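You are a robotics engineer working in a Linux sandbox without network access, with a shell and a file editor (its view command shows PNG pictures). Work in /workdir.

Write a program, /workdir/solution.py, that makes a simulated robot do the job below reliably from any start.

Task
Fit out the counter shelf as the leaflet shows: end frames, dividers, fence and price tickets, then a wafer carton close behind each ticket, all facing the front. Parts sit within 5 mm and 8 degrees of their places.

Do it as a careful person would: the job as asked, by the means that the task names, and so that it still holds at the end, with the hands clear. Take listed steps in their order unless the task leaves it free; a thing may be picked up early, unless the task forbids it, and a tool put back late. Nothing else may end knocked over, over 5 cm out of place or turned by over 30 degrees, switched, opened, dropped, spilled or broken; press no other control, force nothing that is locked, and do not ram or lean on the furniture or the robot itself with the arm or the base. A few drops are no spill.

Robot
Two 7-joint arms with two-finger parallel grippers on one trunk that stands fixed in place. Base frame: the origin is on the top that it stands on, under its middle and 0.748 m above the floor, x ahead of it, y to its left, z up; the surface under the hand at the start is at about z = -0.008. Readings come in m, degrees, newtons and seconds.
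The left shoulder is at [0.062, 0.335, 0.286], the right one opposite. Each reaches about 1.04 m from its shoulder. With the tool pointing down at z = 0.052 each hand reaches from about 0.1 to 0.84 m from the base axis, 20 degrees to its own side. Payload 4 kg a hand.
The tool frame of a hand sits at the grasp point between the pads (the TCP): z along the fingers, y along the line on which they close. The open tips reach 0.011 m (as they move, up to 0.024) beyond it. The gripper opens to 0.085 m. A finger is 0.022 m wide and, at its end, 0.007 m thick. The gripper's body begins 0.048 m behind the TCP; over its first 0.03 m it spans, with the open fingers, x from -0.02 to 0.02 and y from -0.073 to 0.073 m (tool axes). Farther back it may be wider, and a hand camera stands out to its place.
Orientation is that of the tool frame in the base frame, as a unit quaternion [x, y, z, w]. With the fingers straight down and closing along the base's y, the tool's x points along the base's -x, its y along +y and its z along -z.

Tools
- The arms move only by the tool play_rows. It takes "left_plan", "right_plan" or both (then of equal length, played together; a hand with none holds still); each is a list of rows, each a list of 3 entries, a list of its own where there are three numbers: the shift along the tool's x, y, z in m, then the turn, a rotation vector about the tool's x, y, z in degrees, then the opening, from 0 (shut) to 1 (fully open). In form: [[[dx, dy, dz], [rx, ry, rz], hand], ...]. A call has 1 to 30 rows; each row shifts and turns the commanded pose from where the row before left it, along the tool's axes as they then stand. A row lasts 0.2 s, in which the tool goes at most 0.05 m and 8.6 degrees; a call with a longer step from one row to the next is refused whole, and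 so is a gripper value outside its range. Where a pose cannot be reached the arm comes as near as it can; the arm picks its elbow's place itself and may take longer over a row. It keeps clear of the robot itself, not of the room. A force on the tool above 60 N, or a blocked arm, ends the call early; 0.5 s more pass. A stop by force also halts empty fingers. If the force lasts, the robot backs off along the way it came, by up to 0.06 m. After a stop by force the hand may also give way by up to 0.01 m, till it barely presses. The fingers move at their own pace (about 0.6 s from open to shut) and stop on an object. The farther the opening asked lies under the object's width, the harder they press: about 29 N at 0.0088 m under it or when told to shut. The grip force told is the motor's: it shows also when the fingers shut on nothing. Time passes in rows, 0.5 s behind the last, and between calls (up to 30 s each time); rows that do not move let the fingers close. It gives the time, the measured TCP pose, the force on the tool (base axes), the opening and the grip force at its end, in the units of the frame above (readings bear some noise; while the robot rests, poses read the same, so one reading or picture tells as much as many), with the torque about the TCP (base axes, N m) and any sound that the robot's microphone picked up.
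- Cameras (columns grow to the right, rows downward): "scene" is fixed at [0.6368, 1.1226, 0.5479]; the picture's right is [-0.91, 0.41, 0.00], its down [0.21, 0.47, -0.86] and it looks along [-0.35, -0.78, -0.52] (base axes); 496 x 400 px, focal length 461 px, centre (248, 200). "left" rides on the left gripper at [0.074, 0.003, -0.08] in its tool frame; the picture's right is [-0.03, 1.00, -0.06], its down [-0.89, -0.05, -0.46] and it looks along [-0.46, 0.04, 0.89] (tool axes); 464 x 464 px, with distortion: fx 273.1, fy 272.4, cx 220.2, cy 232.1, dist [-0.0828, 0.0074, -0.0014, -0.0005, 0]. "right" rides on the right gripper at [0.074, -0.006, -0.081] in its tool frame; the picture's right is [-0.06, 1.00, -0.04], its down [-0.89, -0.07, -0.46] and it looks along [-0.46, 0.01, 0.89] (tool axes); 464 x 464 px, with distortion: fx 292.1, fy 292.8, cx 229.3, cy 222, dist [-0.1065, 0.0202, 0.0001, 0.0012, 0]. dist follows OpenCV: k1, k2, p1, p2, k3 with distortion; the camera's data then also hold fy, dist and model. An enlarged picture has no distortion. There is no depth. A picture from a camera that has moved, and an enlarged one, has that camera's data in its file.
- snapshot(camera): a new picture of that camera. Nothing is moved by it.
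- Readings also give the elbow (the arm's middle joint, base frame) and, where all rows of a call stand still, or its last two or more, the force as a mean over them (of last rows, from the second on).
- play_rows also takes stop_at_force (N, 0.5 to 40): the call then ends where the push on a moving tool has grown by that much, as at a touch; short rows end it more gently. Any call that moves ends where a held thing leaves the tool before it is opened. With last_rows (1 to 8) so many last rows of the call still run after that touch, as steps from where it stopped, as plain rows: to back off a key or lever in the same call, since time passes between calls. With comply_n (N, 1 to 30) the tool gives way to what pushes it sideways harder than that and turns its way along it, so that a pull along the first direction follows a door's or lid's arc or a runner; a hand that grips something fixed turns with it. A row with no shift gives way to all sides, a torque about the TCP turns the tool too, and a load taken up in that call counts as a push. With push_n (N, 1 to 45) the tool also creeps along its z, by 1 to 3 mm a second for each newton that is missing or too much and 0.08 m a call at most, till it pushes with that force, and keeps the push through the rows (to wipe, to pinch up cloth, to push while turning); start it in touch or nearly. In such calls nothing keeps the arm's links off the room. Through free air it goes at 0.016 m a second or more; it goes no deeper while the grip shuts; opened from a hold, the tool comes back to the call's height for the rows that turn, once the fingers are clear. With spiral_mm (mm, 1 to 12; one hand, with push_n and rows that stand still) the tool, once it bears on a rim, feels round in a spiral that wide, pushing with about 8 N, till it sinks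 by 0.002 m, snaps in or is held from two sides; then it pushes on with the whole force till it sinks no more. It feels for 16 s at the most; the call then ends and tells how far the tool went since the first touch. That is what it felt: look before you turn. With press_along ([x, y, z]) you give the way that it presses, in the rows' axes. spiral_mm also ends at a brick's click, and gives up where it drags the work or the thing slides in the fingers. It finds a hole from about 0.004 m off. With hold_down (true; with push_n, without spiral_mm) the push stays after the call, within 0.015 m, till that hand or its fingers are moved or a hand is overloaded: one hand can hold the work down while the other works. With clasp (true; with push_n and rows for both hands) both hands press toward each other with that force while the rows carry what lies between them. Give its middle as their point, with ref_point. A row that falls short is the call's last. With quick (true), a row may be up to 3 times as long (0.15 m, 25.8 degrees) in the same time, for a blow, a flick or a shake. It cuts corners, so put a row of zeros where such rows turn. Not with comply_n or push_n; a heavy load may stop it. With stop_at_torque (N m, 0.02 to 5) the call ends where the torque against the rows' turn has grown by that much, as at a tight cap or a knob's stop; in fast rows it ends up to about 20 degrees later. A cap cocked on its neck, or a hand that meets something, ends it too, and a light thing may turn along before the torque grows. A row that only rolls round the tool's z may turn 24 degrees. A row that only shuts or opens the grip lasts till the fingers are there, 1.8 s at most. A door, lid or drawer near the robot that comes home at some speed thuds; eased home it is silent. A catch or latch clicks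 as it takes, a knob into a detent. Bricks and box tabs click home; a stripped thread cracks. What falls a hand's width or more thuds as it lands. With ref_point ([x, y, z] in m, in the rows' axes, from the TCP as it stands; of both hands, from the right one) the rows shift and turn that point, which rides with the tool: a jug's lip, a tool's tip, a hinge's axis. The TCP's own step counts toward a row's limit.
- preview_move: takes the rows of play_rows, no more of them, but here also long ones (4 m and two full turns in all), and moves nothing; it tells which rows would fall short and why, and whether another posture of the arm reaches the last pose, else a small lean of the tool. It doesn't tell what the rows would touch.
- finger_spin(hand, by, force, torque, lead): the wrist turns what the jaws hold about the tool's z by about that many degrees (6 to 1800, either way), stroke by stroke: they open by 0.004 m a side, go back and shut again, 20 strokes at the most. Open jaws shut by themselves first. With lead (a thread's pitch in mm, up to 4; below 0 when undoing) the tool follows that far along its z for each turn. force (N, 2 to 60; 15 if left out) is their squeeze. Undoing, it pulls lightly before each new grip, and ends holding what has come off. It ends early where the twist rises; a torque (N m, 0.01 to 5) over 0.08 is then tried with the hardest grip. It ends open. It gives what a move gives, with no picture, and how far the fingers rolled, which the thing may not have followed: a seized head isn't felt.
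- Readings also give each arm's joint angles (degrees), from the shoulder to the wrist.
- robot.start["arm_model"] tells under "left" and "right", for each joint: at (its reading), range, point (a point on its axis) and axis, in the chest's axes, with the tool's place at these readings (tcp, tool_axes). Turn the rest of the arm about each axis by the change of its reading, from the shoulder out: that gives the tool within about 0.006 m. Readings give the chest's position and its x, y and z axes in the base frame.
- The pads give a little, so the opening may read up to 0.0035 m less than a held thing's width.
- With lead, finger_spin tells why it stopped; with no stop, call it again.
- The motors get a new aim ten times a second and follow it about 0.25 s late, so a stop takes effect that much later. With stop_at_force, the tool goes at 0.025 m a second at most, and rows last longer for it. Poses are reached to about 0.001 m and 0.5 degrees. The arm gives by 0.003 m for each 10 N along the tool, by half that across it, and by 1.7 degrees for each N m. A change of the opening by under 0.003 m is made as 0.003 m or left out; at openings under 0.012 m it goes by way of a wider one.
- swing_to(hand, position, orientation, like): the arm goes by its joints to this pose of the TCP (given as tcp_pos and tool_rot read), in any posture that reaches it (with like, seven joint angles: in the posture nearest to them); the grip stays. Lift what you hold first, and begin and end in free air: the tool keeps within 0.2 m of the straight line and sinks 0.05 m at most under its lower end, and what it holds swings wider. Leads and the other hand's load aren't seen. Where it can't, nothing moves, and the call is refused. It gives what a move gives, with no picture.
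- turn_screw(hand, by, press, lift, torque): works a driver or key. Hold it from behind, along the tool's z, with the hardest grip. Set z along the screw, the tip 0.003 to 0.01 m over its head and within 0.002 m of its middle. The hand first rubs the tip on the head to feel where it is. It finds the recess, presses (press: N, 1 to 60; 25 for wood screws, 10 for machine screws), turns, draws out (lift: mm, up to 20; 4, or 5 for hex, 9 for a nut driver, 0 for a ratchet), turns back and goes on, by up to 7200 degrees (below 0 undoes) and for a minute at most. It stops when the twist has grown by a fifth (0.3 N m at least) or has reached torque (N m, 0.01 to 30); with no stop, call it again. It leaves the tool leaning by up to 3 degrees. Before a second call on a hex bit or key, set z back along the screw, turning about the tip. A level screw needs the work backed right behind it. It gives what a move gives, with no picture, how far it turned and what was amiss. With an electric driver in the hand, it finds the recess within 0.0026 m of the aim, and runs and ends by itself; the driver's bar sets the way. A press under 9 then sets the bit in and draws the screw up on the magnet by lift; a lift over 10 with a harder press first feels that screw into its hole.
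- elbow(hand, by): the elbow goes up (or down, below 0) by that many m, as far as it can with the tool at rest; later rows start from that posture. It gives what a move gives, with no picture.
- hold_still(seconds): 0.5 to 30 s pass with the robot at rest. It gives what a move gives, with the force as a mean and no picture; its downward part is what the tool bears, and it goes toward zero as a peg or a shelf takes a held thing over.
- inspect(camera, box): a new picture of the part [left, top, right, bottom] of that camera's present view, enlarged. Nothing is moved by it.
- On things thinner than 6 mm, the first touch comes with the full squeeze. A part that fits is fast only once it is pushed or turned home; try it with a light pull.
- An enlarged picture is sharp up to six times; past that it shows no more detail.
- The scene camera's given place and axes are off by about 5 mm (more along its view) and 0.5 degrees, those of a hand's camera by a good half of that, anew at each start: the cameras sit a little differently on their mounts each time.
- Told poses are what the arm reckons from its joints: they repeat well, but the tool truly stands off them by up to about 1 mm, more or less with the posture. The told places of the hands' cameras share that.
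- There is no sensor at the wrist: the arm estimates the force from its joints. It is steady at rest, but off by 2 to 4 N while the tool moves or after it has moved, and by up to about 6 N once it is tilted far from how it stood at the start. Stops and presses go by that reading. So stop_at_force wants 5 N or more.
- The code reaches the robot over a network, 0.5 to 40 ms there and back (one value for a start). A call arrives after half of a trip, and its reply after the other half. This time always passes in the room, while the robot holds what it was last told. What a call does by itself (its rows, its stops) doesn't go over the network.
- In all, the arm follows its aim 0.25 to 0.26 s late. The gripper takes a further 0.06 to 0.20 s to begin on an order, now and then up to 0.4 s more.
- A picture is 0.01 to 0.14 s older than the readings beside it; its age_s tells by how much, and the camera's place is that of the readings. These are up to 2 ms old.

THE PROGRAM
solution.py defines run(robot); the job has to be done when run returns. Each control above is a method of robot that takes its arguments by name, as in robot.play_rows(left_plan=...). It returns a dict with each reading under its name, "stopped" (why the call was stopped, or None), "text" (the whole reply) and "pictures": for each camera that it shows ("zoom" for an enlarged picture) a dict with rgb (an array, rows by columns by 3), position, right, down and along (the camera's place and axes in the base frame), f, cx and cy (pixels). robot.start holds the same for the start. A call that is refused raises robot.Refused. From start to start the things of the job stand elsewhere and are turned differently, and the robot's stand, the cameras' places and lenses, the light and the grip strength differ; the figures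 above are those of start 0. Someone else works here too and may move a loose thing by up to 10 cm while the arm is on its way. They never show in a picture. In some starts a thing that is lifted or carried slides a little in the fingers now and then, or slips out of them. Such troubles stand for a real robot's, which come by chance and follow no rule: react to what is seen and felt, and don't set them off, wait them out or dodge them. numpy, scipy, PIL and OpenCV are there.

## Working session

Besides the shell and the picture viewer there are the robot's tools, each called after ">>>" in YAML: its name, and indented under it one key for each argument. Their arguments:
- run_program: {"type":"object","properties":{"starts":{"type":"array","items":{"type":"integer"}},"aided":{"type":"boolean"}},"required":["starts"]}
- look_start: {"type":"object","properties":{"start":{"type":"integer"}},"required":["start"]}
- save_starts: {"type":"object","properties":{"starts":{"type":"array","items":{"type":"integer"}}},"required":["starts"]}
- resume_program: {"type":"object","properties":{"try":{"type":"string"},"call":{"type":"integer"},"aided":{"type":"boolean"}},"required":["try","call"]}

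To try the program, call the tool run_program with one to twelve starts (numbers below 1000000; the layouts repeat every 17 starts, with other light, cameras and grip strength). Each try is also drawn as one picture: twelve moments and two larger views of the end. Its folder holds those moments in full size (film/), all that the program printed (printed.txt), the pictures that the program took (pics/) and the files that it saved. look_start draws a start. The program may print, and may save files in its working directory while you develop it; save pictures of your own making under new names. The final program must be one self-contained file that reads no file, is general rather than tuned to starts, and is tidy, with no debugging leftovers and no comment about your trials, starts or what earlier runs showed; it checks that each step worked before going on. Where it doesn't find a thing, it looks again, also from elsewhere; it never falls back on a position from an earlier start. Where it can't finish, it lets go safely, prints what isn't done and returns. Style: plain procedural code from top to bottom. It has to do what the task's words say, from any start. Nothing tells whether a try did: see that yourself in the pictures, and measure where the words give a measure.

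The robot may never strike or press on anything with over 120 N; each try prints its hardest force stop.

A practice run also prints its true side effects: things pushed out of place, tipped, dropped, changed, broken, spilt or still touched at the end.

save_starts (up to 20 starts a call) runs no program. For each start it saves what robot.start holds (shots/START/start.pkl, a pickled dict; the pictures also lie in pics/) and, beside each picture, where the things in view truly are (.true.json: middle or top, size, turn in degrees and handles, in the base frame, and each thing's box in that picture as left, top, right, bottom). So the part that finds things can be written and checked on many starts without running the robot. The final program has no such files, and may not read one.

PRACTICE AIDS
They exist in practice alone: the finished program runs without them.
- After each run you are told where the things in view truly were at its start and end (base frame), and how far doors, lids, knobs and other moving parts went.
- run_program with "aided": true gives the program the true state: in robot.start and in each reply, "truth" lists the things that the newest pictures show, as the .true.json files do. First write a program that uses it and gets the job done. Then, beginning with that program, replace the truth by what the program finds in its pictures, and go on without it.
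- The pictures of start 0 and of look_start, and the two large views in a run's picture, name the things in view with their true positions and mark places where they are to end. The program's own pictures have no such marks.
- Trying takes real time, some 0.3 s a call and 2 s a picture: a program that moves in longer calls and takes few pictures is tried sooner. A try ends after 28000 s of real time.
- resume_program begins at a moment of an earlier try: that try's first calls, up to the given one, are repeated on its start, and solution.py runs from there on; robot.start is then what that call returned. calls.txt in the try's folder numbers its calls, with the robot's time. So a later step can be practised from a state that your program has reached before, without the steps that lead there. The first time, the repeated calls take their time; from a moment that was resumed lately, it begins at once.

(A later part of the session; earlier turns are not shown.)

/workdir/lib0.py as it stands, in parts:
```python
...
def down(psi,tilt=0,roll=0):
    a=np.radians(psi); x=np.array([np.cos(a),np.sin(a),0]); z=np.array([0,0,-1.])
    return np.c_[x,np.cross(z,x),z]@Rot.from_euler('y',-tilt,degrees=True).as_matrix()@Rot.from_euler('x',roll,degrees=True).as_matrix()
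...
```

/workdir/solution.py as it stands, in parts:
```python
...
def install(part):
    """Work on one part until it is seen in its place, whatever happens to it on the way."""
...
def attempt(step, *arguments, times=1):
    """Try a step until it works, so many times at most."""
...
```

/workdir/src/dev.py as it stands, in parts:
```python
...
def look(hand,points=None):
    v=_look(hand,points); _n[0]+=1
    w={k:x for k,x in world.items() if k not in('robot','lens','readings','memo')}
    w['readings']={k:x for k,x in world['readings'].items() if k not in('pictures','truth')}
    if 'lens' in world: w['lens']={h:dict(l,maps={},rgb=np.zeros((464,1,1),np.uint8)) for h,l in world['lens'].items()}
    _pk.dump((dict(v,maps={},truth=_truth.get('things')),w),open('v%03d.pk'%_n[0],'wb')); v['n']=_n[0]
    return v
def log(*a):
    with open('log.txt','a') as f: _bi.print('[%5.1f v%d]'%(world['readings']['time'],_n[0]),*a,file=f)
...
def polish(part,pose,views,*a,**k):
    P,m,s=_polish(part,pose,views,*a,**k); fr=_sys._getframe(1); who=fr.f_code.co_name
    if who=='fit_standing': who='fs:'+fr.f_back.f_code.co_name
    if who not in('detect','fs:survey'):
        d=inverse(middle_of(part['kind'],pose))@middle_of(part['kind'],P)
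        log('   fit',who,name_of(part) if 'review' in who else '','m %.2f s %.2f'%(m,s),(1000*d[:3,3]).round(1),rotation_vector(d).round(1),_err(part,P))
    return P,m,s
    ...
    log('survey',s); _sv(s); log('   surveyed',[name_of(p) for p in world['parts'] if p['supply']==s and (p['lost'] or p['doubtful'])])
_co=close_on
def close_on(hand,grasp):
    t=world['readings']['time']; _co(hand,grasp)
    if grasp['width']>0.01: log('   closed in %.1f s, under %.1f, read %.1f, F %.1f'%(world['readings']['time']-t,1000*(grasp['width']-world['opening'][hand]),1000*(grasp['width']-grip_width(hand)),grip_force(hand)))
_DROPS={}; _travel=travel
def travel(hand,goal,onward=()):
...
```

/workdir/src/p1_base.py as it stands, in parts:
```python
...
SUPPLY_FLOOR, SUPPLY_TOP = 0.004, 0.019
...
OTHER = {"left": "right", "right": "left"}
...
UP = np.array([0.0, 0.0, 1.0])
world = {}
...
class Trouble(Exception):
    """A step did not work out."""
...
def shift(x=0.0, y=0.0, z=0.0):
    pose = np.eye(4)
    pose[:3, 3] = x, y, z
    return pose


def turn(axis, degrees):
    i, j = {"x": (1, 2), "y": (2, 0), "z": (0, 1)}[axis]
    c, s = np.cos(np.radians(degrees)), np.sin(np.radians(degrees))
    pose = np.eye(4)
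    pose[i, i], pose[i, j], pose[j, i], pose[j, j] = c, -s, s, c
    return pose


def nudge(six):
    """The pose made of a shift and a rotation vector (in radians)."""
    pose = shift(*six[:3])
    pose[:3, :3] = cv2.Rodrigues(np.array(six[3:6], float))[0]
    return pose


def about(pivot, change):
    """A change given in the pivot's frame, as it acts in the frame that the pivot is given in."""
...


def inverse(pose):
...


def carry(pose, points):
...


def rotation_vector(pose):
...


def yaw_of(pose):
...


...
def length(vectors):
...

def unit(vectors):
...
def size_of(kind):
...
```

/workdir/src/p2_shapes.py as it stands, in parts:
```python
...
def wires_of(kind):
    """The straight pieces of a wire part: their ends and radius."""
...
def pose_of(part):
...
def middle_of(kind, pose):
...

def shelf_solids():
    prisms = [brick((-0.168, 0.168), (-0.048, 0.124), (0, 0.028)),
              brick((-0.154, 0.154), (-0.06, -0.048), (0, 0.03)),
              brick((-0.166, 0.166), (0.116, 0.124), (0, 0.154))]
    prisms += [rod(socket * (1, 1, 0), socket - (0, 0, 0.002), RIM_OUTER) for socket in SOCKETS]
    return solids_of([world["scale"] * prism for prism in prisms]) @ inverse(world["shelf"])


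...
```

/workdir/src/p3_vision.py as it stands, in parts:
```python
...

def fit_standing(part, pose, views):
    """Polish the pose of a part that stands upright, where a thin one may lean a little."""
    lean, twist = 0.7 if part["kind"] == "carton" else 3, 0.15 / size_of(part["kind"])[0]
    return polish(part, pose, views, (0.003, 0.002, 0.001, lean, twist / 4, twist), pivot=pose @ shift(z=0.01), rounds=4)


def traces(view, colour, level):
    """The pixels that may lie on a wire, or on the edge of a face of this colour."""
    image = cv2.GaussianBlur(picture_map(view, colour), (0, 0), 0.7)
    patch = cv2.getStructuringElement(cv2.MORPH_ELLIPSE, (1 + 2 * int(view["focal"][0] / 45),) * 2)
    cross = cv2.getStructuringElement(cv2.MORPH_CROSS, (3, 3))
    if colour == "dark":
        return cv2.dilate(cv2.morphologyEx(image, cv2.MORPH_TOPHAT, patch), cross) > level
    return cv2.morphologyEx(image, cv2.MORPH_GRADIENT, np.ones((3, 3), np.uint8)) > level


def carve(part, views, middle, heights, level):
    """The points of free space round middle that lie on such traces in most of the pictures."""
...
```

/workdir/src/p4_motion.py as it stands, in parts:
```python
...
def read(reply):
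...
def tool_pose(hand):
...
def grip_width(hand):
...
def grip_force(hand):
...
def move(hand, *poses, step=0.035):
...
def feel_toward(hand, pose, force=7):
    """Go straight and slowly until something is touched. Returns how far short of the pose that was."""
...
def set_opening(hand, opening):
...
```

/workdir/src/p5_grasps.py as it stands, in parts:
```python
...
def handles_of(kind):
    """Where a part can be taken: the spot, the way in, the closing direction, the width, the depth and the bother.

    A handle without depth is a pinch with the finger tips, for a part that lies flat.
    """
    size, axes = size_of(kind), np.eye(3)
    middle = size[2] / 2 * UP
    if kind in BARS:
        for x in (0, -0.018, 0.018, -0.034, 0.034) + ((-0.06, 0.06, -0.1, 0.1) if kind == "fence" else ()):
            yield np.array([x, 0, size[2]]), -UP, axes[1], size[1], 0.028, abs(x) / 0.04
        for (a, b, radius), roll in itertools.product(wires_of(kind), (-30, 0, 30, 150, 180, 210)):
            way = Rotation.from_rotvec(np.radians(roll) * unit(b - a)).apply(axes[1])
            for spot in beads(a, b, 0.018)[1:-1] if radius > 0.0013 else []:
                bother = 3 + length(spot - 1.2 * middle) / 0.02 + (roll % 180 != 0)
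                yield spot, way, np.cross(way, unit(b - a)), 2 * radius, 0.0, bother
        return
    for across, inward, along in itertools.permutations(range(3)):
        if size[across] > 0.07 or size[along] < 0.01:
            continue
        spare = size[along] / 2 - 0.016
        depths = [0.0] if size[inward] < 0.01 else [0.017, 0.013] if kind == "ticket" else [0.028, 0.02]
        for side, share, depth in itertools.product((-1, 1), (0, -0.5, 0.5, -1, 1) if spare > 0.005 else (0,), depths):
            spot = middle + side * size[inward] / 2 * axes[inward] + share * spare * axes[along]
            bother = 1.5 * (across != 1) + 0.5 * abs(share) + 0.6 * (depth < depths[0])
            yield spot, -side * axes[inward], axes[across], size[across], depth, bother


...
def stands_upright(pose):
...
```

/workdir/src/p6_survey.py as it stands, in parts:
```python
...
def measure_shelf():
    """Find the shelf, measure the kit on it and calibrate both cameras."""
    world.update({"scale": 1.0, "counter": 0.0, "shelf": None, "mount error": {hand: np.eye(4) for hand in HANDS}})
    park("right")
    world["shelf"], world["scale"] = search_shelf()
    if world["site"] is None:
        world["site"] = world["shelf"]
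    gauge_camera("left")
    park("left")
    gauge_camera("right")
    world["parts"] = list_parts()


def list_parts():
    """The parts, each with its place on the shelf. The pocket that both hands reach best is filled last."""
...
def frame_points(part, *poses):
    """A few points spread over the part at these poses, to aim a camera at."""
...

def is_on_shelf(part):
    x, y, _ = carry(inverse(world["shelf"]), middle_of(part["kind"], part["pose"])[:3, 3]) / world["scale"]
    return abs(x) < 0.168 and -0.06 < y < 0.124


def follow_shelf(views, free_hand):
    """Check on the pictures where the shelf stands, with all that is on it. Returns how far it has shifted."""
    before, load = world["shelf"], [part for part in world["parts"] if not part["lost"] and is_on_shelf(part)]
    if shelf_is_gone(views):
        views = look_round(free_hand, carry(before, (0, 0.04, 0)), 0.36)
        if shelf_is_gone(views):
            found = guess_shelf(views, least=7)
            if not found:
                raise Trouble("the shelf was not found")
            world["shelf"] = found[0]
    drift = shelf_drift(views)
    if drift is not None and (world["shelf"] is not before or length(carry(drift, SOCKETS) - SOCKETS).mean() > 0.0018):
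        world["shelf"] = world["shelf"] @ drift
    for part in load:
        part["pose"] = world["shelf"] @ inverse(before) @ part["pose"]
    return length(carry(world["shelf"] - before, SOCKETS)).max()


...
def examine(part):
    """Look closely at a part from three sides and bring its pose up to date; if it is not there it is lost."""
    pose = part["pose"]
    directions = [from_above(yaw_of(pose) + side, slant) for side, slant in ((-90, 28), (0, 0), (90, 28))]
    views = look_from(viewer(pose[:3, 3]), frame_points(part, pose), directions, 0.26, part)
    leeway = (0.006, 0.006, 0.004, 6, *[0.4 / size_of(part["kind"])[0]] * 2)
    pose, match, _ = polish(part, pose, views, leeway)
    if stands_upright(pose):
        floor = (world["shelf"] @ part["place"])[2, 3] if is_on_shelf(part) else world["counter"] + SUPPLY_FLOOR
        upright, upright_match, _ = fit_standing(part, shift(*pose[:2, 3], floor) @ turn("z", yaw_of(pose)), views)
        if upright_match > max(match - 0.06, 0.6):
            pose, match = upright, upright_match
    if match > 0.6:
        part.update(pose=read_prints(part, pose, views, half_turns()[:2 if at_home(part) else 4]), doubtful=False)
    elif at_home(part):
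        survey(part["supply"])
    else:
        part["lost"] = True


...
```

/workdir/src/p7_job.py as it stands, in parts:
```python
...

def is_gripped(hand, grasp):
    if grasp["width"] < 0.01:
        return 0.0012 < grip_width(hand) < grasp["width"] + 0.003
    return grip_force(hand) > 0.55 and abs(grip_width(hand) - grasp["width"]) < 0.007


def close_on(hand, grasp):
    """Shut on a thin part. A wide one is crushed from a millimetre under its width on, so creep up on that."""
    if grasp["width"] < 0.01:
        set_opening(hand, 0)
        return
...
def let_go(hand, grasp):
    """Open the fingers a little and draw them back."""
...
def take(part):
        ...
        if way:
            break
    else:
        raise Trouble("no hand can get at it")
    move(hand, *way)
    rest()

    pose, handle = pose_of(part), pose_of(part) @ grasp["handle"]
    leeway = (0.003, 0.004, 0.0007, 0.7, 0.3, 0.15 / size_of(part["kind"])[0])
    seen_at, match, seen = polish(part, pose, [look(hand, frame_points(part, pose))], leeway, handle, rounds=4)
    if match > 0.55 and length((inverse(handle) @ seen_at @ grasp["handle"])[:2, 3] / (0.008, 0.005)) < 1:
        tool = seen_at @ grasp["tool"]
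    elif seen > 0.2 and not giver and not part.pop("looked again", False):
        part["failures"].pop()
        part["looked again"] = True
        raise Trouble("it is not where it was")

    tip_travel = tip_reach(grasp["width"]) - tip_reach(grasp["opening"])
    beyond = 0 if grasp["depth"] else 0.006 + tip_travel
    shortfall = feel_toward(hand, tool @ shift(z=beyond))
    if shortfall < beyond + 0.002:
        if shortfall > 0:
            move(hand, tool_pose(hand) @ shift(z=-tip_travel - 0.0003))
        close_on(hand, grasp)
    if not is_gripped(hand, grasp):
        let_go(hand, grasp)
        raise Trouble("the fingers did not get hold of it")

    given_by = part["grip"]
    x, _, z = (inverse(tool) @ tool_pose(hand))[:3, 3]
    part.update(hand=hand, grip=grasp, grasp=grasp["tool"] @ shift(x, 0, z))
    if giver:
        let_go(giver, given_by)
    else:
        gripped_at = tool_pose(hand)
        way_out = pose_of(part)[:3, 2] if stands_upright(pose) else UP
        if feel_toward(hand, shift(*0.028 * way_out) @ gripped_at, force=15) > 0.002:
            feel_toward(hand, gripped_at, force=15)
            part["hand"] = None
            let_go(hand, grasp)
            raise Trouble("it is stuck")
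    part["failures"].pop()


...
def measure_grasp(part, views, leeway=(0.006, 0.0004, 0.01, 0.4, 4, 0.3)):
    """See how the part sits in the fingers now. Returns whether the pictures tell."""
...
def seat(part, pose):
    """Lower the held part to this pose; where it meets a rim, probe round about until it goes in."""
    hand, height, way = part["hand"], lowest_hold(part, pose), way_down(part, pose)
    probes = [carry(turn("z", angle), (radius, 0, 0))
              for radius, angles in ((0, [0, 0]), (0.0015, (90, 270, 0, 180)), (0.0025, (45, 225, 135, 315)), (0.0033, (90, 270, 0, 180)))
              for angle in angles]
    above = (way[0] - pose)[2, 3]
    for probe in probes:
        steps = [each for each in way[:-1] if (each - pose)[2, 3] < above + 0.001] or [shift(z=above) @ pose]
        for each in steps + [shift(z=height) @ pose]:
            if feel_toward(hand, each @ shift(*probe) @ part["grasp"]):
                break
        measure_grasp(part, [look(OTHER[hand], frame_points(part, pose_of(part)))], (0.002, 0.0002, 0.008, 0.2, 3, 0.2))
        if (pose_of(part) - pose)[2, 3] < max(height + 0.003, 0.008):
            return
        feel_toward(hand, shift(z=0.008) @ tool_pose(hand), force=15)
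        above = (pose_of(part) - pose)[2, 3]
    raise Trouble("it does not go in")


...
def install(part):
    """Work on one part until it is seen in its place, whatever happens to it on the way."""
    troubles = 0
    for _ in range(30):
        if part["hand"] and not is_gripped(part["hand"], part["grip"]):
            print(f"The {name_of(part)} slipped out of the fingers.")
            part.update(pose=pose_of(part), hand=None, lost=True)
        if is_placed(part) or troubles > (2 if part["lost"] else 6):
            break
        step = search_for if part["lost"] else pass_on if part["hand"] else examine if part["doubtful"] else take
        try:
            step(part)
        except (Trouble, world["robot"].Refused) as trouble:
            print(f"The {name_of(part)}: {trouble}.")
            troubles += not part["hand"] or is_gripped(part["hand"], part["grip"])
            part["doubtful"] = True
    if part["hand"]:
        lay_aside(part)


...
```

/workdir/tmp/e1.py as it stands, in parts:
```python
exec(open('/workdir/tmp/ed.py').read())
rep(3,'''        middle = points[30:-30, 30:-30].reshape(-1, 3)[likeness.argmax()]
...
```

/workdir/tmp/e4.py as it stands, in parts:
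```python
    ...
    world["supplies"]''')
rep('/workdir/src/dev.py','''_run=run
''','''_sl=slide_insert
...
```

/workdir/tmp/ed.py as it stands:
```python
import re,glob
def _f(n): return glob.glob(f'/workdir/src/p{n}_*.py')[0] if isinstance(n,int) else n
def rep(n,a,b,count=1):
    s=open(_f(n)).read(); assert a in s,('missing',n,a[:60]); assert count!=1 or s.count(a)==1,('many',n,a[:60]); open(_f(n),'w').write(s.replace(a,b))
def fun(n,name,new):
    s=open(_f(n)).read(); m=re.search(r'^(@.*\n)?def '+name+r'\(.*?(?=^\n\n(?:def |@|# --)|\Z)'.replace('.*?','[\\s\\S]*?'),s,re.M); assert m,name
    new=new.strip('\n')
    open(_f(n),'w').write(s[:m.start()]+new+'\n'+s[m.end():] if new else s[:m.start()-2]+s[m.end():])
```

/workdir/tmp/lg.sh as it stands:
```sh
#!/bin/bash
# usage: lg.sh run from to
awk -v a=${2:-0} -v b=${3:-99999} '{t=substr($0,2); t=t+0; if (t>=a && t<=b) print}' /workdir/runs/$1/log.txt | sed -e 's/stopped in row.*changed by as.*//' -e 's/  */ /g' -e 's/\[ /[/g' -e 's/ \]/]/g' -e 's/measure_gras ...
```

```bash
cd /workdir; tmp/lg.sh 017_start16 200 470 | grep -v "fs:" | head -50; awk '{t=substr($0,2)+0; if (t>=275 && t<=287 || t>=340 && t<=401) print}' runs/017_start16/moves.txt | sed -e 's/\[\[.*\], \[/[/' -e 's/miss.*model [^w]*w/w/' | cut -c1-210; grep -n "heard\|held thing" runs/0*/log.txt | cut -c1-150 | head -30
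```

```text
[205.6 v33] took left [51. 10. 3.] depth 0.028 w 0.0039/0.0041 29.5
[205.6 v33] set_down end frame left [159. 51. 31.]
[208.4 v33] stop left travel short [-393.3 -210.9 -119.] F [0.1, 0.7, -0.1] stopped in row 7 (left hand): the held thing left the tool; the comman heard: thud
[208.4 v33] PRINT The end frame: the left hand did not arrive (stopped in row 7 (left hand): the held thing left the tool; the commanded pose is now the measured one).
[208.4 v33] PRINT The end frame slipped out of the fingers.
[208.4 v33] search_for end frame 
[234.1 v39] examine end frame 
[259.3 v41] fit examine m 1.00 s 1.00 [-0.1 -0.6 -0.2] [-1.8 0.1 -0.3] TRUE [-0.2 1.6 0.8] yaw 0 tilt 90/89
[259.3 v41] take end frame 
[268.0 v42] fit take m 1.00 s 0.82 [0.6 -1.3 0.7] [0.5 -0.1 0.] TRUE [-0.8 2.8 0.1] yaw 0 tilt 90/89
[271.2 v42] stop left take short [-0.3 -0.4 -5.6] F [1.0, -2.7, 1.3] 
[275.0 v42] took left [57. -0. 2.] depth 0.0 w 0.0039/0.0035 29.4
[275.0 v42] hand_over end frame left [-192. 31. 173.]
[286.1 v43] stop right look_at short [-54.1 -18.9 -31.2] F [-0.3, 2.7, 1.4] stopped in row 1 (left hand): the held thing left the tool; the comman
[286.1 v43] PRINT The end frame: the right hand did not arrive (stopped in row 1 (left hand): the held thing left the tool; the commanded pose is now the measured one).
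[286.1 v43] PRINT The end frame slipped out of the fingers.
[286.1 v43] search_for end frame 
[368.1 v55] examine end frame 
[382.6 v57] fit examine m 0.98 s 0.97 [-0.3 -1.1 -0.2] [-0.1 0. -1.2] TRUE [-0.3 -0.1 -1.5] yaw 179 tilt 92/92
[382.6 v57] take end frame 
[393.6 v58] fit take m 1.00 s 0.68 [0.1 0.9 -0.5] [-0.4 -0.1 -0.] TRUE [-0.3 -0.9 -0.9] yaw 179 tilt 92/92
[400.1 v58] stop right take short [-0.5 0.2 -1.1] F [-1.4, -0.4, -1.8] stopped in row 7 (right hand): the held thing left the tool; the comma
[400.1 v58] PRINT The end frame: the right hand was stopped (stopped in row 7 (right hand): the held thing left the tool; the commanded pose is now the measured one).
[400.1 v58] PRINT The end frame slipped out of the fingers.
[400.1 v58] search_for end frame 
[438.2 v64] examine end frame 
[453.4 v66] fit examine m 0.98 s 0.98 [-0.1 -0.1 -0.1] [-1. 0. 0.3] TRUE [0.2 0.6 -0.7] yaw 0 tilt 92/92
[453.4 v66] take end frame 
[463.3 v67] fit take m 0.98 s 0.70 [0.3 -0.8 -0.7] [-0.7 0.6 -0.2] TRUE [-0.2 1.4 0.] yaw 0 tilt 92/91
[469.4 v67] took right [42. -46. 2.] depth 0.0 w 0.0039/0.0035 29.0
[469.4 v67] hand_over end frame right [-18. 68. 174.]
[275.0 v42] l [[0.606, 0.481, 0.069, 57.486, -0.023, 1.947]] w 0.0039 29.4 F [0.9, 0.2, -3.3] None []
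[280.2 v42] l [0.427, 0.449, 0.228, 165.0, -0.0, 45.0]] w 0.0039 29.8 F [0.0, -0.7, 0.0] None []
[284.3 v42] r [0.426, 0.352, 0.311, 90.0, -30.0, -0.0]] w 0.085 0.0 F [-0.4, 1.7, 1.5] None []
[286.1 v43] r [0.372, 0.333, 0.28, 120.0, -30.0, -15.0]] w 0.085 0.0 F [-0.3, 2.7, 1.4] stopped in row 1 (left hand): the held thing left the tool; the commanded pose is now the  []
[346.0 v49] l [0.45, 0.643, 0.348, -60.0, -0.0, -0.0]] w 0.0846 0.1 F [0.0, -1.3, 0.0] None []
[350.0 v50] l [0.366, 0.606, 0.307, -90.0, -15.0, -0.0]] w 0.0846 0.1 F [-0.3, -0.6, 1.0] None []
[354.1 v51] l [0.532, 0.515, 0.334, -120.0, -0.0, 15.0]] w 0.0846 0.1 F [0.2, -1.1, -0.3] None []
[360.0 v52] l [0.513, 0.512, 0.332, 0.0, -0.0, -15.0]] w 0.0846 0.0 F [-0.6, -1.3, 0.0] None []
[363.2 v53] l [0.492, 0.641, 0.327, 0.0, -0.0, -15.0]] w 0.0846 0.1 F [0.5, 0.0, -0.6] None []
[367.1 v54] l [0.391, 0.663, 0.307, 30.0, -15.0, -0.0]] w 0.0846 0.0 F [0.9, -1.8, -1.1] None []
[376.3 v55] l [0.247, 0.46, 0.215, 90.0, -0.0, -0.0]] w 0.0846 0.1 F [1.6, -0.9, -0.9] None []
[381.6 v56] l [0.338, 0.378, 0.215, 0.0, -0.0, -0.0]] w 0.0846 0.1 F [-0.2, -1.1, -0.5] None []
[386.6 v57] l [0.22, 0.6, 0.34, 50.0, -0.0, -0.0]] w 0.0846 0.0 F [3.1, -0.9, 0.0] None []
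[388.1 v57] r [0.3, -0.1, 0.37, 45.028, -0.018, -0.256]] w 0.0109 0.0 F [0.2, -0.5, 2.2] None []
[392.6 v57] r [0.324, 0.436, 0.126, 47.159, -45.474, 2.074]] w 0.0109 0.0 F [1.0, 2.0, 1.7] None []
[396.7 v58] r [[0.345, 0.461, 0.093, 47.159, -45.474, 2.074]] w 0.0109 0.1 F [-0.3, -0.8, -1.6] None []
[398.0 v58] r [0.344, 0.461, 0.093, 46.886, -45.422, 1.948]] w 0.0039 29.6 F [-1.4, -0.7, -0.3] None []
[400.1 v58] r [[0.344, 0.461, 0.121, 47.457, -45.429, 1.987]] w 0.0 27.3 F [-1.4, -0.4, -1.8] stopped in row 7 (right hand): the held thing left the tool; the commanded pose is now the []
runs/010_start2/log.txt:10:[ 87.3 v10] over stopped in row 4 (left hand): the held thing left the tool; the commanded pose is now the measured one foo
runs/010_start9/log.txt:16:[104.6 v10] up stopped in row 2 (left hand): the held thing left the tool; the commanded pose is now the measured one foot 
runs/015_start5/log.txt:22:[248.2 v38]    stop left travel short [ -0.2   0.1 -46.1] F [1.0, 1.0, 0.4] stopped in row 17 (left hand): the held thing l
runs/015_start5/log.txt:23:[248.2 v38] PRINT The divider: the left hand did not arrive (stopped in row 17 (left hand): the held thing left the tool; t
runs/015_start5/log.txt:33:[304.5 v47]    stop left take short [ 0.6 -0.6 16.2] F [1.2, -0.5, -2.8] stopped in row 4 (left hand): the held thing left 
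runs/015_start5/log.txt:34:[304.5 v47] PRINT The divider: the left hand was stopped (stopped in row 4 (left hand): the held thing left the tool; the c
runs/015_start5/log.txt:44:[380.7 v56]    stop left take short [ 0.5 -0.3 13.1] F [1.0, 0.5, -2.6] stopped in row 5 (left hand): the held thing left t
runs/015_start5/log.txt:45:[380.7 v56] PRINT The divider: the left hand was stopped (stopped in row 5 (left hand): the held thing left the tool; the c
runs/015_start5/log.txt:55:[459.6 v65]    stop left take short [-0.2  0.2 15.9] F [0.5, 0.6, -2.7] stopped in row 4 (left hand): the held thing left t
runs/015_start5/log.txt:56:[459.6 v65] PRINT The divider: the left hand was stopped (stopped in row 4 (left hand): the held thing left the tool; the c
runs/015_start5/log.txt:65:[520.9 v74]    stop left take short [-0.   0.4  8.8] F [2.2, -0.3, -2.7] stopped in row 6 (left hand): the held thing left 
runs/015_start5/log.txt:66:[520.9 v74] PRINT The divider: the left hand was stopped (stopped in row 6 (left hand): the held thing left the tool; the c
runs/015_start5/log.txt:76:[582.0 v83]    stop left take short [ 0.4 -0.4 13.9] F [0.7, -0.6, -3.0] stopped in row 4 (left hand): the held thing left 
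runs/015_start5/log.txt:77:[582.0 v83] PRINT The divider: the left hand was stopped (stopped in row 4 (left hand): the held thing left the tool; the c
runs/015_start5/log.txt:93:[668.5 v95]    stop left take short [ 0.5 -1.4 15.9] F [1.7, 0.5, -1.9] stopped in row 4 (left hand): the held thing left t
runs/015_start5/log.txt:94:[668.5 v95] PRINT The divider: the left hand was stopped (stopped in row 4 (left hand): the held thing left the tool; the c
runs/015_start5/log.txt:104:[740.8 v104]    stop left take short [ 0.3 -0.4 17.2] F [1.7, -0.8, -1.5] stopped in row 4 (left hand): the held thing lef
runs/015_start5/log.txt:105:[740.8 v104] PRINT The divider: the left hand was stopped (stopped in row 4 (left hand): the held thing left the tool; the
runs/015_start5/log.txt:121:[842.2 v116]    stop left take short [ 0.4 -0.  15.7] F [0.8, 1.4, -2.7] stopped in row 4 (left hand): the held thing left
runs/015_start5/log.txt:122:[842.2 v116] PRINT The divider: the left hand was stopped (stopped in row 4 (left hand): the held thing left the tool; the
runs/017_start16/log.txt:13:[208.4 v33]    stop left travel short [-393.3 -210.9 -119. ] F [0.1, 0.7, -0.1] stopped in row 7 (left hand): the held thi
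runs/017_start16/log.txt:14:[208.4 v33] PRINT The end frame: the left hand did not arrive (stopped in row 7 (left hand): the held thing left the tool;
runs/017_start16/log.txt:25:[286.1 v43]    stop right look_at short [-54.1 -18.9 -31.2] F [-0.3, 2.7, 1.4] stopped in row 1 (left hand): the held thin
runs/017_start16/log.txt:26:[286.1 v43] PRINT The end frame: the right hand did not arrive (stopped in row 1 (left hand): the held thing left the tool
runs/017_start16/log.txt:34:[400.1 v58]    stop right take short [-0.5  0.2 -1.1] F [-1.4, -0.4, -1.8] stopped in row 7 (right hand): the held thing l
runs/017_start16/log.txt:35:[400.1 v58] PRINT The end frame: the right hand was stopped (stopped in row 7 (right hand): the held thing left the tool; 
runs/017_start16/log.txt:92:[740.5 v106]    stop left take short [-1.2 -0.1 11.8] F [2.7, 0.0, -1.1] stopped in row 5 (left hand): the held thing left
runs/017_start16/log.txt:93:[740.5 v106] PRINT The yellow carton: the left hand was stopped (stopped in row 5 (left hand): the held thing left the too
runs/017_start16/log.txt:106:[818.8 v118]    stop right close_on short [ 0.9  0.1 -0.2] F [-0.3, 0.1, 1.1] stopped in row 2 (right hand): the held thi
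runs/017_start16/log.txt:116:[920.6 v129]    stop right close_on short [-0.3  0.2 -0.6] F [-0.6, 1.5, 0.5] stopped in row 2 (right hand): the held thi
```

```bash
cd /workdir; cat > tmp/e2.py <<'E'
exec(open('/workdir/tmp/ed.py').read())
# two-wire grips
rep(5,'''                bother = 3 + length(spot - 1.2 * middle) / 0.02 + (roll % 180 != 0)
                yield spot, way, np.cross(way, unit(b - a)), 2 * radius, 0.0, bother
        return
''','''                bother = 5 + length(spot - 1.25 * middle) / 0.02 + (roll % 180 != 0)
                yield spot, way, np.cross(way, unit(b - a)), 2 * radius, 0.0, bother
        bars = sorted((a[2], radius) for a, b, radius in wires_of(kind) if a[2] == b[2])
        for (lower, upper), x, side in itertools.product(itertools.combinations(bars, 2), (0, -0.012, 0.012, -0.024, 0.024), (-1, 1)):
            low, high = lower[0] - lower[1], upper[0] + upper[1]
            spot = np.array([x, 0, (low + high) / 2])
            if high - low < 0.07:
                yield spot, side * axes[1], UP, high - low, 0.0, 2 + length(spot - 1.25 * middle) / 0.012
        return
''')
fun(7,'is_gripped','''
def is_gripped(hand, grasp):
    return grip_force(hand) > 0.7 and max(grasp["width"] - 0.004, 0.0012) < grip_width(hand) < grasp["width"] + 0.003


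def is_held(part):
    """Whether the part is still in the fingers. The gentle grip on a carton may be too faint to tell; then look."""
    hand = part["hand"]
    return is_gripped(hand, part["grip"]) or (part["kind"] == "carton" and measure_grasp(part, [look(hand)]))
''')
fun(7,'close_on','''
def close_gently(hand, width):
    """A carton is crushed from a millimetre under its width on, so creep up on that."""
    opening = width - 0.0006
    while opening > width - 0.004:
        set_opening(hand, opening + 0.005)
        set_opening(hand, opening)
        if grip_force(hand) > 1.6:
            return
        opening -= 0.0002 if grip_force(hand) > 0.3 else 0.0004
''')
rep(7,'''    leeway = (0.003, 0.004, 0.0007, 0.7, 0.3, 0.15 / size_of(part["kind"])[0])
''','''    lean = 0.7 if grasp["depth"] and part["kind"] != "carton" else 0
    leeway = (0.003, 0.004, 0.0007, lean, lean / 2, 0.15 / size_of(part["kind"])[0])
''')
rep(7,'''            move(hand, tool_pose(hand) @ shift(z=-tip_travel - 0.0003))
        close_on(hand, grasp)
''','''            move(hand, tool_pose(hand) @ shift(z=(0 if grasp["depth"] else 0.0008) - tip_travel))
        if part["kind"] == "carton":
            close_gently(hand, grasp["width"])
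        else:
            set_opening(hand, max(grasp["width"] - 0.009, 0))
''')
rep(7,'''        if feel_toward(hand, shift(*0.028 * way_out) @ gripped_at, force=15) > 0.002:
            feel_toward(hand, gripped_at, force=15)
            part["hand"] = None
            let_go(hand, grasp)
            raise Trouble("it is stuck")
''','''        if feel_toward(hand, shift(*0.028 * way_out) @ gripped_at, force=15) > 0.002 or not is_gripped(hand, grasp):
            feel_toward(hand, gripped_at)
            part["hand"] = None
            let_go(hand, grasp)
            raise Trouble("it does not come along")
''')
rep(7,'''        if part["hand"] and not is_gripped(part["hand"], part["grip"]):
''','''        if part["hand"] and not is_held(part):
''')
rep(7,'''        measure_grasp(part, [look(OTHER[hand], frame_points(part, pose_of(part)))], (0.002, 0.0002, 0.008, 0.2, 3, 0.2))
        if (pose_of(part) - pose)[2, 3] < max(height + 0.003, 0.008):
            return
        feel_toward(hand, shift(z=0.008) @ tool_pose(hand), force=15)
''','''        views = [look(OTHER[hand], frame_points(part, pose_of(part)))]
        if not measure_grasp(part, views, (0.002, 0.0002, 0.008, 0.2, 3, 0.2)):
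            measure_grasp(part, views, (0.004, 0.0002, 0.008, 0.2, 12, 0.2))
        if length(rotation_vector(inverse(pose) @ pose_of(part))) > 7:
            feel_toward(hand, shift(z=0.03) @ tool_pose(hand), force=15)
            raise Trouble("it has turned in the fingers")
        if (pose_of(part) - pose)[2, 3] < max(height + 0.003, 0.008):
            return
        feel_toward(hand, shift(z=0.008) @ tool_pose(hand), force=15)
''')
# upright cartons, flat parts
fun(3,'fit_standing','''
def fit_standing(part, pose, views):
    """Polish the pose of a part that stands on the floor of its seat, where a thin one may lean a little."""
    twist = 0.15 / size_of(part["kind"])[0]
    if part["kind"] != "carton":
        return polish(part, pose, views, (0.003, 0.002, 0.001, 3, twist / 4, twist), pivot=pose @ shift(z=0.01), rounds=4)
    return polish(part, stood_up(part, pose), views, (0.003, 0.003, 0.0005, 0, 0, twist), rounds=4)


def fit_lying(part, pose, views):
    """Polish the pose of a part that lies flat on the side that is now most nearly down."""
    middle = middle_of(part["kind"], pose)
    axis = max(np.vstack([middle[:3, :3].T, -middle[:3, :3].T]), key=lambda each: each[2])
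    pivot = shift(*middle[:3, 3])
    level = about(pivot, nudge([0, 0, 0, *unit(np.cross(axis, UP)) * np.arccos(min(axis[2], 1))]))
    return polish(part, level @ pose, views, (0.003, 0.003, 0.003, 0, 0, 0.15 / max(size_of(part["kind"]))), pivot, rounds=4)
''')
fun(6,'is_on_shelf','')
rep(2,'''def shelf_solids():''','''def is_over_shelf(kind, pose):
    x, y, _ = carry(inverse(world["shelf"]), middle_of(kind, pose)[:3, 3]) / world["scale"]
    return abs(x) < 0.168 and -0.06 < y < 0.124


def stood_up(part, pose):
    """The pose nearest to this one at which the part stands upright, in its seat on the shelf or in the supply."""
    floor = part["place"][2, 3] if is_over_shelf(part["kind"], pose) else SUPPLY_FLOOR
    x, y, _ = carry(pose, 0.7 * size_of(part["kind"])[2] * UP)
    return shift(x, y, world["counter"] + floor) @ turn("z", yaw_of(pose))


def shelf_solids():''')
rep(6,'''    before, load = world["shelf"], [part for part in world["parts"] if not part["lost"] and is_on_shelf(part)]
''','''    before = world["shelf"]
    load = [part for part in world["parts"] if not part["lost"] and is_over_shelf(part["kind"], part["pose"])]
''')
rep(6,'''    if stands_upright(pose):
        floor = (world["shelf"] @ part["place"])[2, 3] if is_on_shelf(part) else world["counter"] + SUPPLY_FLOOR
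        upright, upright_match, _ = fit_standing(part, shift(*pose[:2, 3], floor) @ turn("z", yaw_of(pose)), views)
        if upright_match > max(match - 0.06, 0.6):
            pose, match = upright, upright_match
''','''    settled = fit_standing(part, stood_up(part, pose), views) if stands_upright(pose) else fit_lying(part, pose, views)
    if settled[1] > max(match - 0.05, 0.6):
        pose, match, _ = settled
''')
rep(6,'''    world["parts"] = list_parts()
''','''    world["parts"] = list_parts()
    for table in (part_body, grasps_of):
        table.cache_clear()
''')
D='/workdir/src/dev.py'
s=open(D).read(); a=s.index('_co=close_on'); b=s.index('_DROPS={}')
s=s[:a]+'''_co=close_gently
def close_gently(hand,width):
    t=world['readings']['time']; _co(hand,width)
    log('   closed in %.1f s, under %.1f, read %.1f, F %.1f'%(world['readings']['time']-t,1000*(width-world['opening'][hand]),1000*(width-grip_width(hand)),grip_force(hand)))
'''+s[b:]
s=s.replace("if who=='fit_standing': who='fs:'+fr.f_back.f_code.co_name","if who in('fit_standing','fit_lying'): who='f'+who[4]+':'+fr.f_back.f_code.co_name")
open(D,'w').write(s)
E
python3 tmp/e2.py; cat tmp/f3.py | head -50; timeout 500 python3 tmp/f3.py 0 2>&1 | tail -5
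```

```text
__name__='x'; exec(open('/workdir/tmp/fake.py').read())
def install(p):
    OUT.clear(); SEEN.clear()
    try:
        for k in range(6):
            if not is_placed(p): (pass_on if p['hand'] else take)(p)
    except Trouble as e:
        OUT.append('!!'+str(e)); p.update(hand=None,pose=goal_poses(p)[0])
    line.append(p['kind'][0]+':'+' '.join(OUT)+('*%d'%len(p['failures']) if p['failures'] else ''))
gauge_camera=lambda h:0
for i in map(int,sys.argv[1:]):
    t0=time.time(); SH=setup(i); search_shelf=lambda:(SH,world['scale']); line=[]; fit_out()
    print(i,' | '.join(line).replace('(0,0)','').replace('(0)',''),round(world['readings']['time']),round(time.time()-t0),flush=True)
```

```bash
cd /workdir; sed -i "s/^gauge_camera=lambda h:0/gauge_camera=lambda h:world.update(counter=world['shelf'][2,3])/; s/search_shelf=lambda:(SH,world\['scale'\])/SC=world['scale']; search_shelf=lambda:(SH,SC)/" tmp/f3.py; cat tmp/fake.py; timeout 200 python3 -X faulthandler -c "
import faulthandler,sys; faulthandler.dump_traceback_later(150); sys.argv=['x','0']; exec(open('tmp/f3.py').read())" 2>&1 | tail -12
```

```text
exec(open('/workdir/off.py').read())
sys.path.insert(0,'/workdir/tmp'); from lay import things,layout
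class Fake:
    class Refused(Exception): pass
    def __init__(s,i):
        s.start=pickle.load(open(f'/workdir/shots/{i}/start.pkl','rb')); s.r={k:v for k,v in s.start.items() if k!='pictures'}; s.r['text']=''; s.r['stopped']=None
        s.T={};s.M={}
        for h in HANDS:
            T=shift(*s.r[h+'_tcp_pos']);T[:3,:3]=Rotation.from_quat(s.r[h+'_tool_rot']).as_matrix(); s.T[h]=T; p=s.start['pictures'][h]
            C=np.eye(4); C[:3]=np.column_stack([p[k] for k in('right','down','along','position')]); s.M[h]=inverse(T)@C
    def play_rows(s,**k):
        for h in HANDS:
            for d,r,o in k.get(h+'_plan',[]):
                assert length(d)<=0.05 and length(r)<=8.6,(d,r)
                s.T[h]=s.T[h]@nudge([*d,*np.radians(r)]); s.r[h+'_grip_width']=max(o*0.085,0.003); s.r['time']+=0.2
                s.r[h+'_tcp_pos']=s.T[h][:3,3].tolist(); s.r[h+'_tool_rot']=Rotation.from_matrix(s.T[h][:3,:3]).as_quat(); a=posture(h,s.T[h])
                if a: s.r[h+'_elbow']=a[0]; s.r[h+'_joint angles']=[0]*6+[a[1]*(1 if h=='right' else -1)]
        s.r['time']+=0.5; return dict(s.r)
    def swing_to(s,hand,position,orientation,like):
        if length(s.T[hand][:3,3]-position)>0.02: OUT.append('SWING')
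        s.T[hand]=hand_pose(*PARKING[hand]); s.play_rows(**{hand+'_plan':[[[0,0,0],[0,0,0],s.r[hand+'_grip_width']/0.085]]}); s.r[hand+'_joint angles']=like; return dict(s.r)
    def hold_still(s,seconds): s.r['time']+=seconds; return dict(s.r)
    def preview_move(s,**k):
        assert len(list(k.values())[0])<=30
        return {'text':''}
    def snapshot(s,camera):
        C=s.T[camera]@s.M[camera]; return {'pictures':{camera:dict(s.start['pictures'][camera],**dict(zip(('right','down','along','position'),C[:3].T)))}}
    def inspect(s,camera,box): return {'pictures':{'zoom':s.snapshot(camera)['pictures'][camera]}}
NM={'red':'raspberry','yellow':'honey','green':'pandan','purple':'taro'}
def setup(i):
    global TRUE
    for f in (part_body,grasps_of): f.cache_clear()
    s,z,O,a,c,b,T=layout(i); begin(Fake(i)); world.update(scale=s,counter=z); TRUE={}
    SH=shift(*O,z)@turn('z',np.degrees(a))
    slots=[shift(*c,z+0.004)@turn('z',np.degrees(b))@scaled(x,y) for x in(-.045,.045) for y in(-.0975,-.1425)]
    for t in T:
        for k in SIZE:
            if k in t['name']:
                col=next((c for c in COLOURS if c in t['name'] or NM[c] in t['name']),'dark'); P=shift(*t['centre'][:2],z+0.004)@turn('z',t['yaw'])
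                TRUE.setdefault((k,col),[]).append(P); slots=[S for S in slots if length((S-P)[:3,3])>0.02]
    for col in COLOURS:
        if ('ticket',col) not in TRUE: TRUE['ticket',col]=[slots.pop()@turn('z',180*chance.integers(2))]
    return SH
def detect(part,views,middle,upright): return TRUE[part['kind'],part['colour']].pop() if part['pose'] is None else part['pose']
SEEN=[]
def polish(part,pose,views,leeway,pivot=None,rounds=5):
    sn=np.mean([edge_profiles(part,pose,v,scenery(part),np.array([0,0.0002]))[3] for v in views]); SEEN.append(int(sn*10)); return pose,1.0,1.0
def print_misfit(part,pose,views): return float(not np.allclose(pose,pose_of(part)))
def is_gripped(h,g): return True
def follow_shelf(v,h): return 0
def close_on(h,g): set_opening(h,g['width'])
_sd=set_down
def set_down(part,pose):
    h=part['hand']; a=hand_numbers(tool_pose(h))[3:]; _sd(part,pose); P=inverse(world['shelf'])@pose
    OUT.append('%s%s(%d)>%d'%('W'*part['waiting'],h[0].upper(),round(a[1]),round(P[0,3]*1000/world['scale'])))
_ho=hand_over
def hand_over(part,pose): OUT.append(part['hand'][0].upper()+'-HO'); _ho(part,pose)
OUT=[]
if __name__=='__main__':
  for i in map(int,sys.argv[1:]):
    t0=time.time(); SH=setup(i); park('right'); world['shelf']=SH; world['parts']=list_parts(); survey('block'); survey('insert')
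    for p in world['parts']:
        OUT.clear(); SEEN.clear(); install(p); print(i,name_of(p),is_placed(p),*OUT,SEEN,flush=True)
    SEEN.clear(); review(); print(i,'review',SEEN,world['readings']['time'],time.time()-t0)
if DBG:
    src=open('/workdir/src/p4_motion.py').read(); src=src[src.index('def way_is_clear'):src.index('def possible_ways')]
    for k in range(3): src=src.replace('return False','return WHY.append((%d,hand_numbers(pose).round(3).tolist()))'%k,1)
    exec(src); WHY=[]
    _wt=way_to
    def way_to(hand,goal,onward=()):
        WHY.clear(); w=_wt(hand,goal,onward)
        if w is None: print('NOWAY',hand,hand_numbers(tool_pose(hand)).round(3),hand_numbers(goal).round(3),bool(held_by(hand))); print('   ',*WHY[4::max(len(WHY)//6,1)],sep='\n    ')
        return w
0 e:L>-156 | e:L>156 | d:L>-78 | d:L>0 | d:L>78 | c:WR>117 | c:WR>39 | t:R>117 | t:R(10)>39 | t:L(-10)>-117 | t:L(20)>-39 | f:L>0 | c:L>-117 | c:L>-39 | c:L>39 | c:R>117 768 107
```

```bash
cd /workdir; sed -i "s/^def close_on(h,g): set_opening(h,g\['width'\])/def close_gently(h,w): set_opening(h,w)/" tmp/fake.py
cat > src/x10.py <<'E'

import os as _os
_S=int(_os.getcwd().split('start')[-1]); _R=np.random.default_rng(_S)
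_DROPS.update({i:[_R.uniform(0.1,1.0)] for i in (_R.integers(2),2+_R.integers(2),4)})
STEPS=STEPS[:2]; _LIMIT=1100
_sv2=survey
def survey(s):
    _sv2(s)
def fit_out():
    attempt(measure_shelf,times=4)
    for supply in ("insert","block"): attempt(survey,supply,times=2)
    for p in world['parts'][:5]: install(p)
E
cat > tmp/sm.sh <<'E'
#!/bin/bash
# compact story of a run
for r in /workdir/runs/$1*; do echo "== $(basename $r)"; grep -vE "  fit |drift|closed in|stop .* (seat|take|let_go) short.*(changed by as|was asked)|surveyed \[\]" $r/log.txt | awk -v a=${2:-0} -v b=${3:-99999} '{t=substr($0,2)+0; if (t>=a && t<=b) print}' | sed -E -e 's/^\[ *([0-9]+)\.[0-9] v([0-9]+)\] */\1v\2 /' -e 's/ +/ /g' -e 's/stopped in row [0-9]+ \([a-z ]*\): //' -e 's/; the comm.*//' -e 's/PRINT The [a-z ]*: /!/' -e 's/PRINT The [a-z ]* slipped.*/!SLIP/' -e 's/end frame/E/; s/divider/D/; s/ ticket/T/; s/ carton/C/; s/left/L/; s/right/R/' -e 's/^[0-9v]+ took (.) \[ ?([^]]*)\] depth ([0-9.]*) w [0-9.]*\/([0-9.]*) .*/(\1 \2 d\3 w\4)/' -e 's/\. / /g; s/\.\]/]/g; s/\[ /[/g' -e 's/ short .* F [^]]*\]//' | cut -c1-90 | tr '\n' ';' ; echo; done
E
chmod +x tmp/sm.sh; cd src; cat p[0-9]_*.py dev.py x10.py > ../solution.py
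```

```text
(no output)
```

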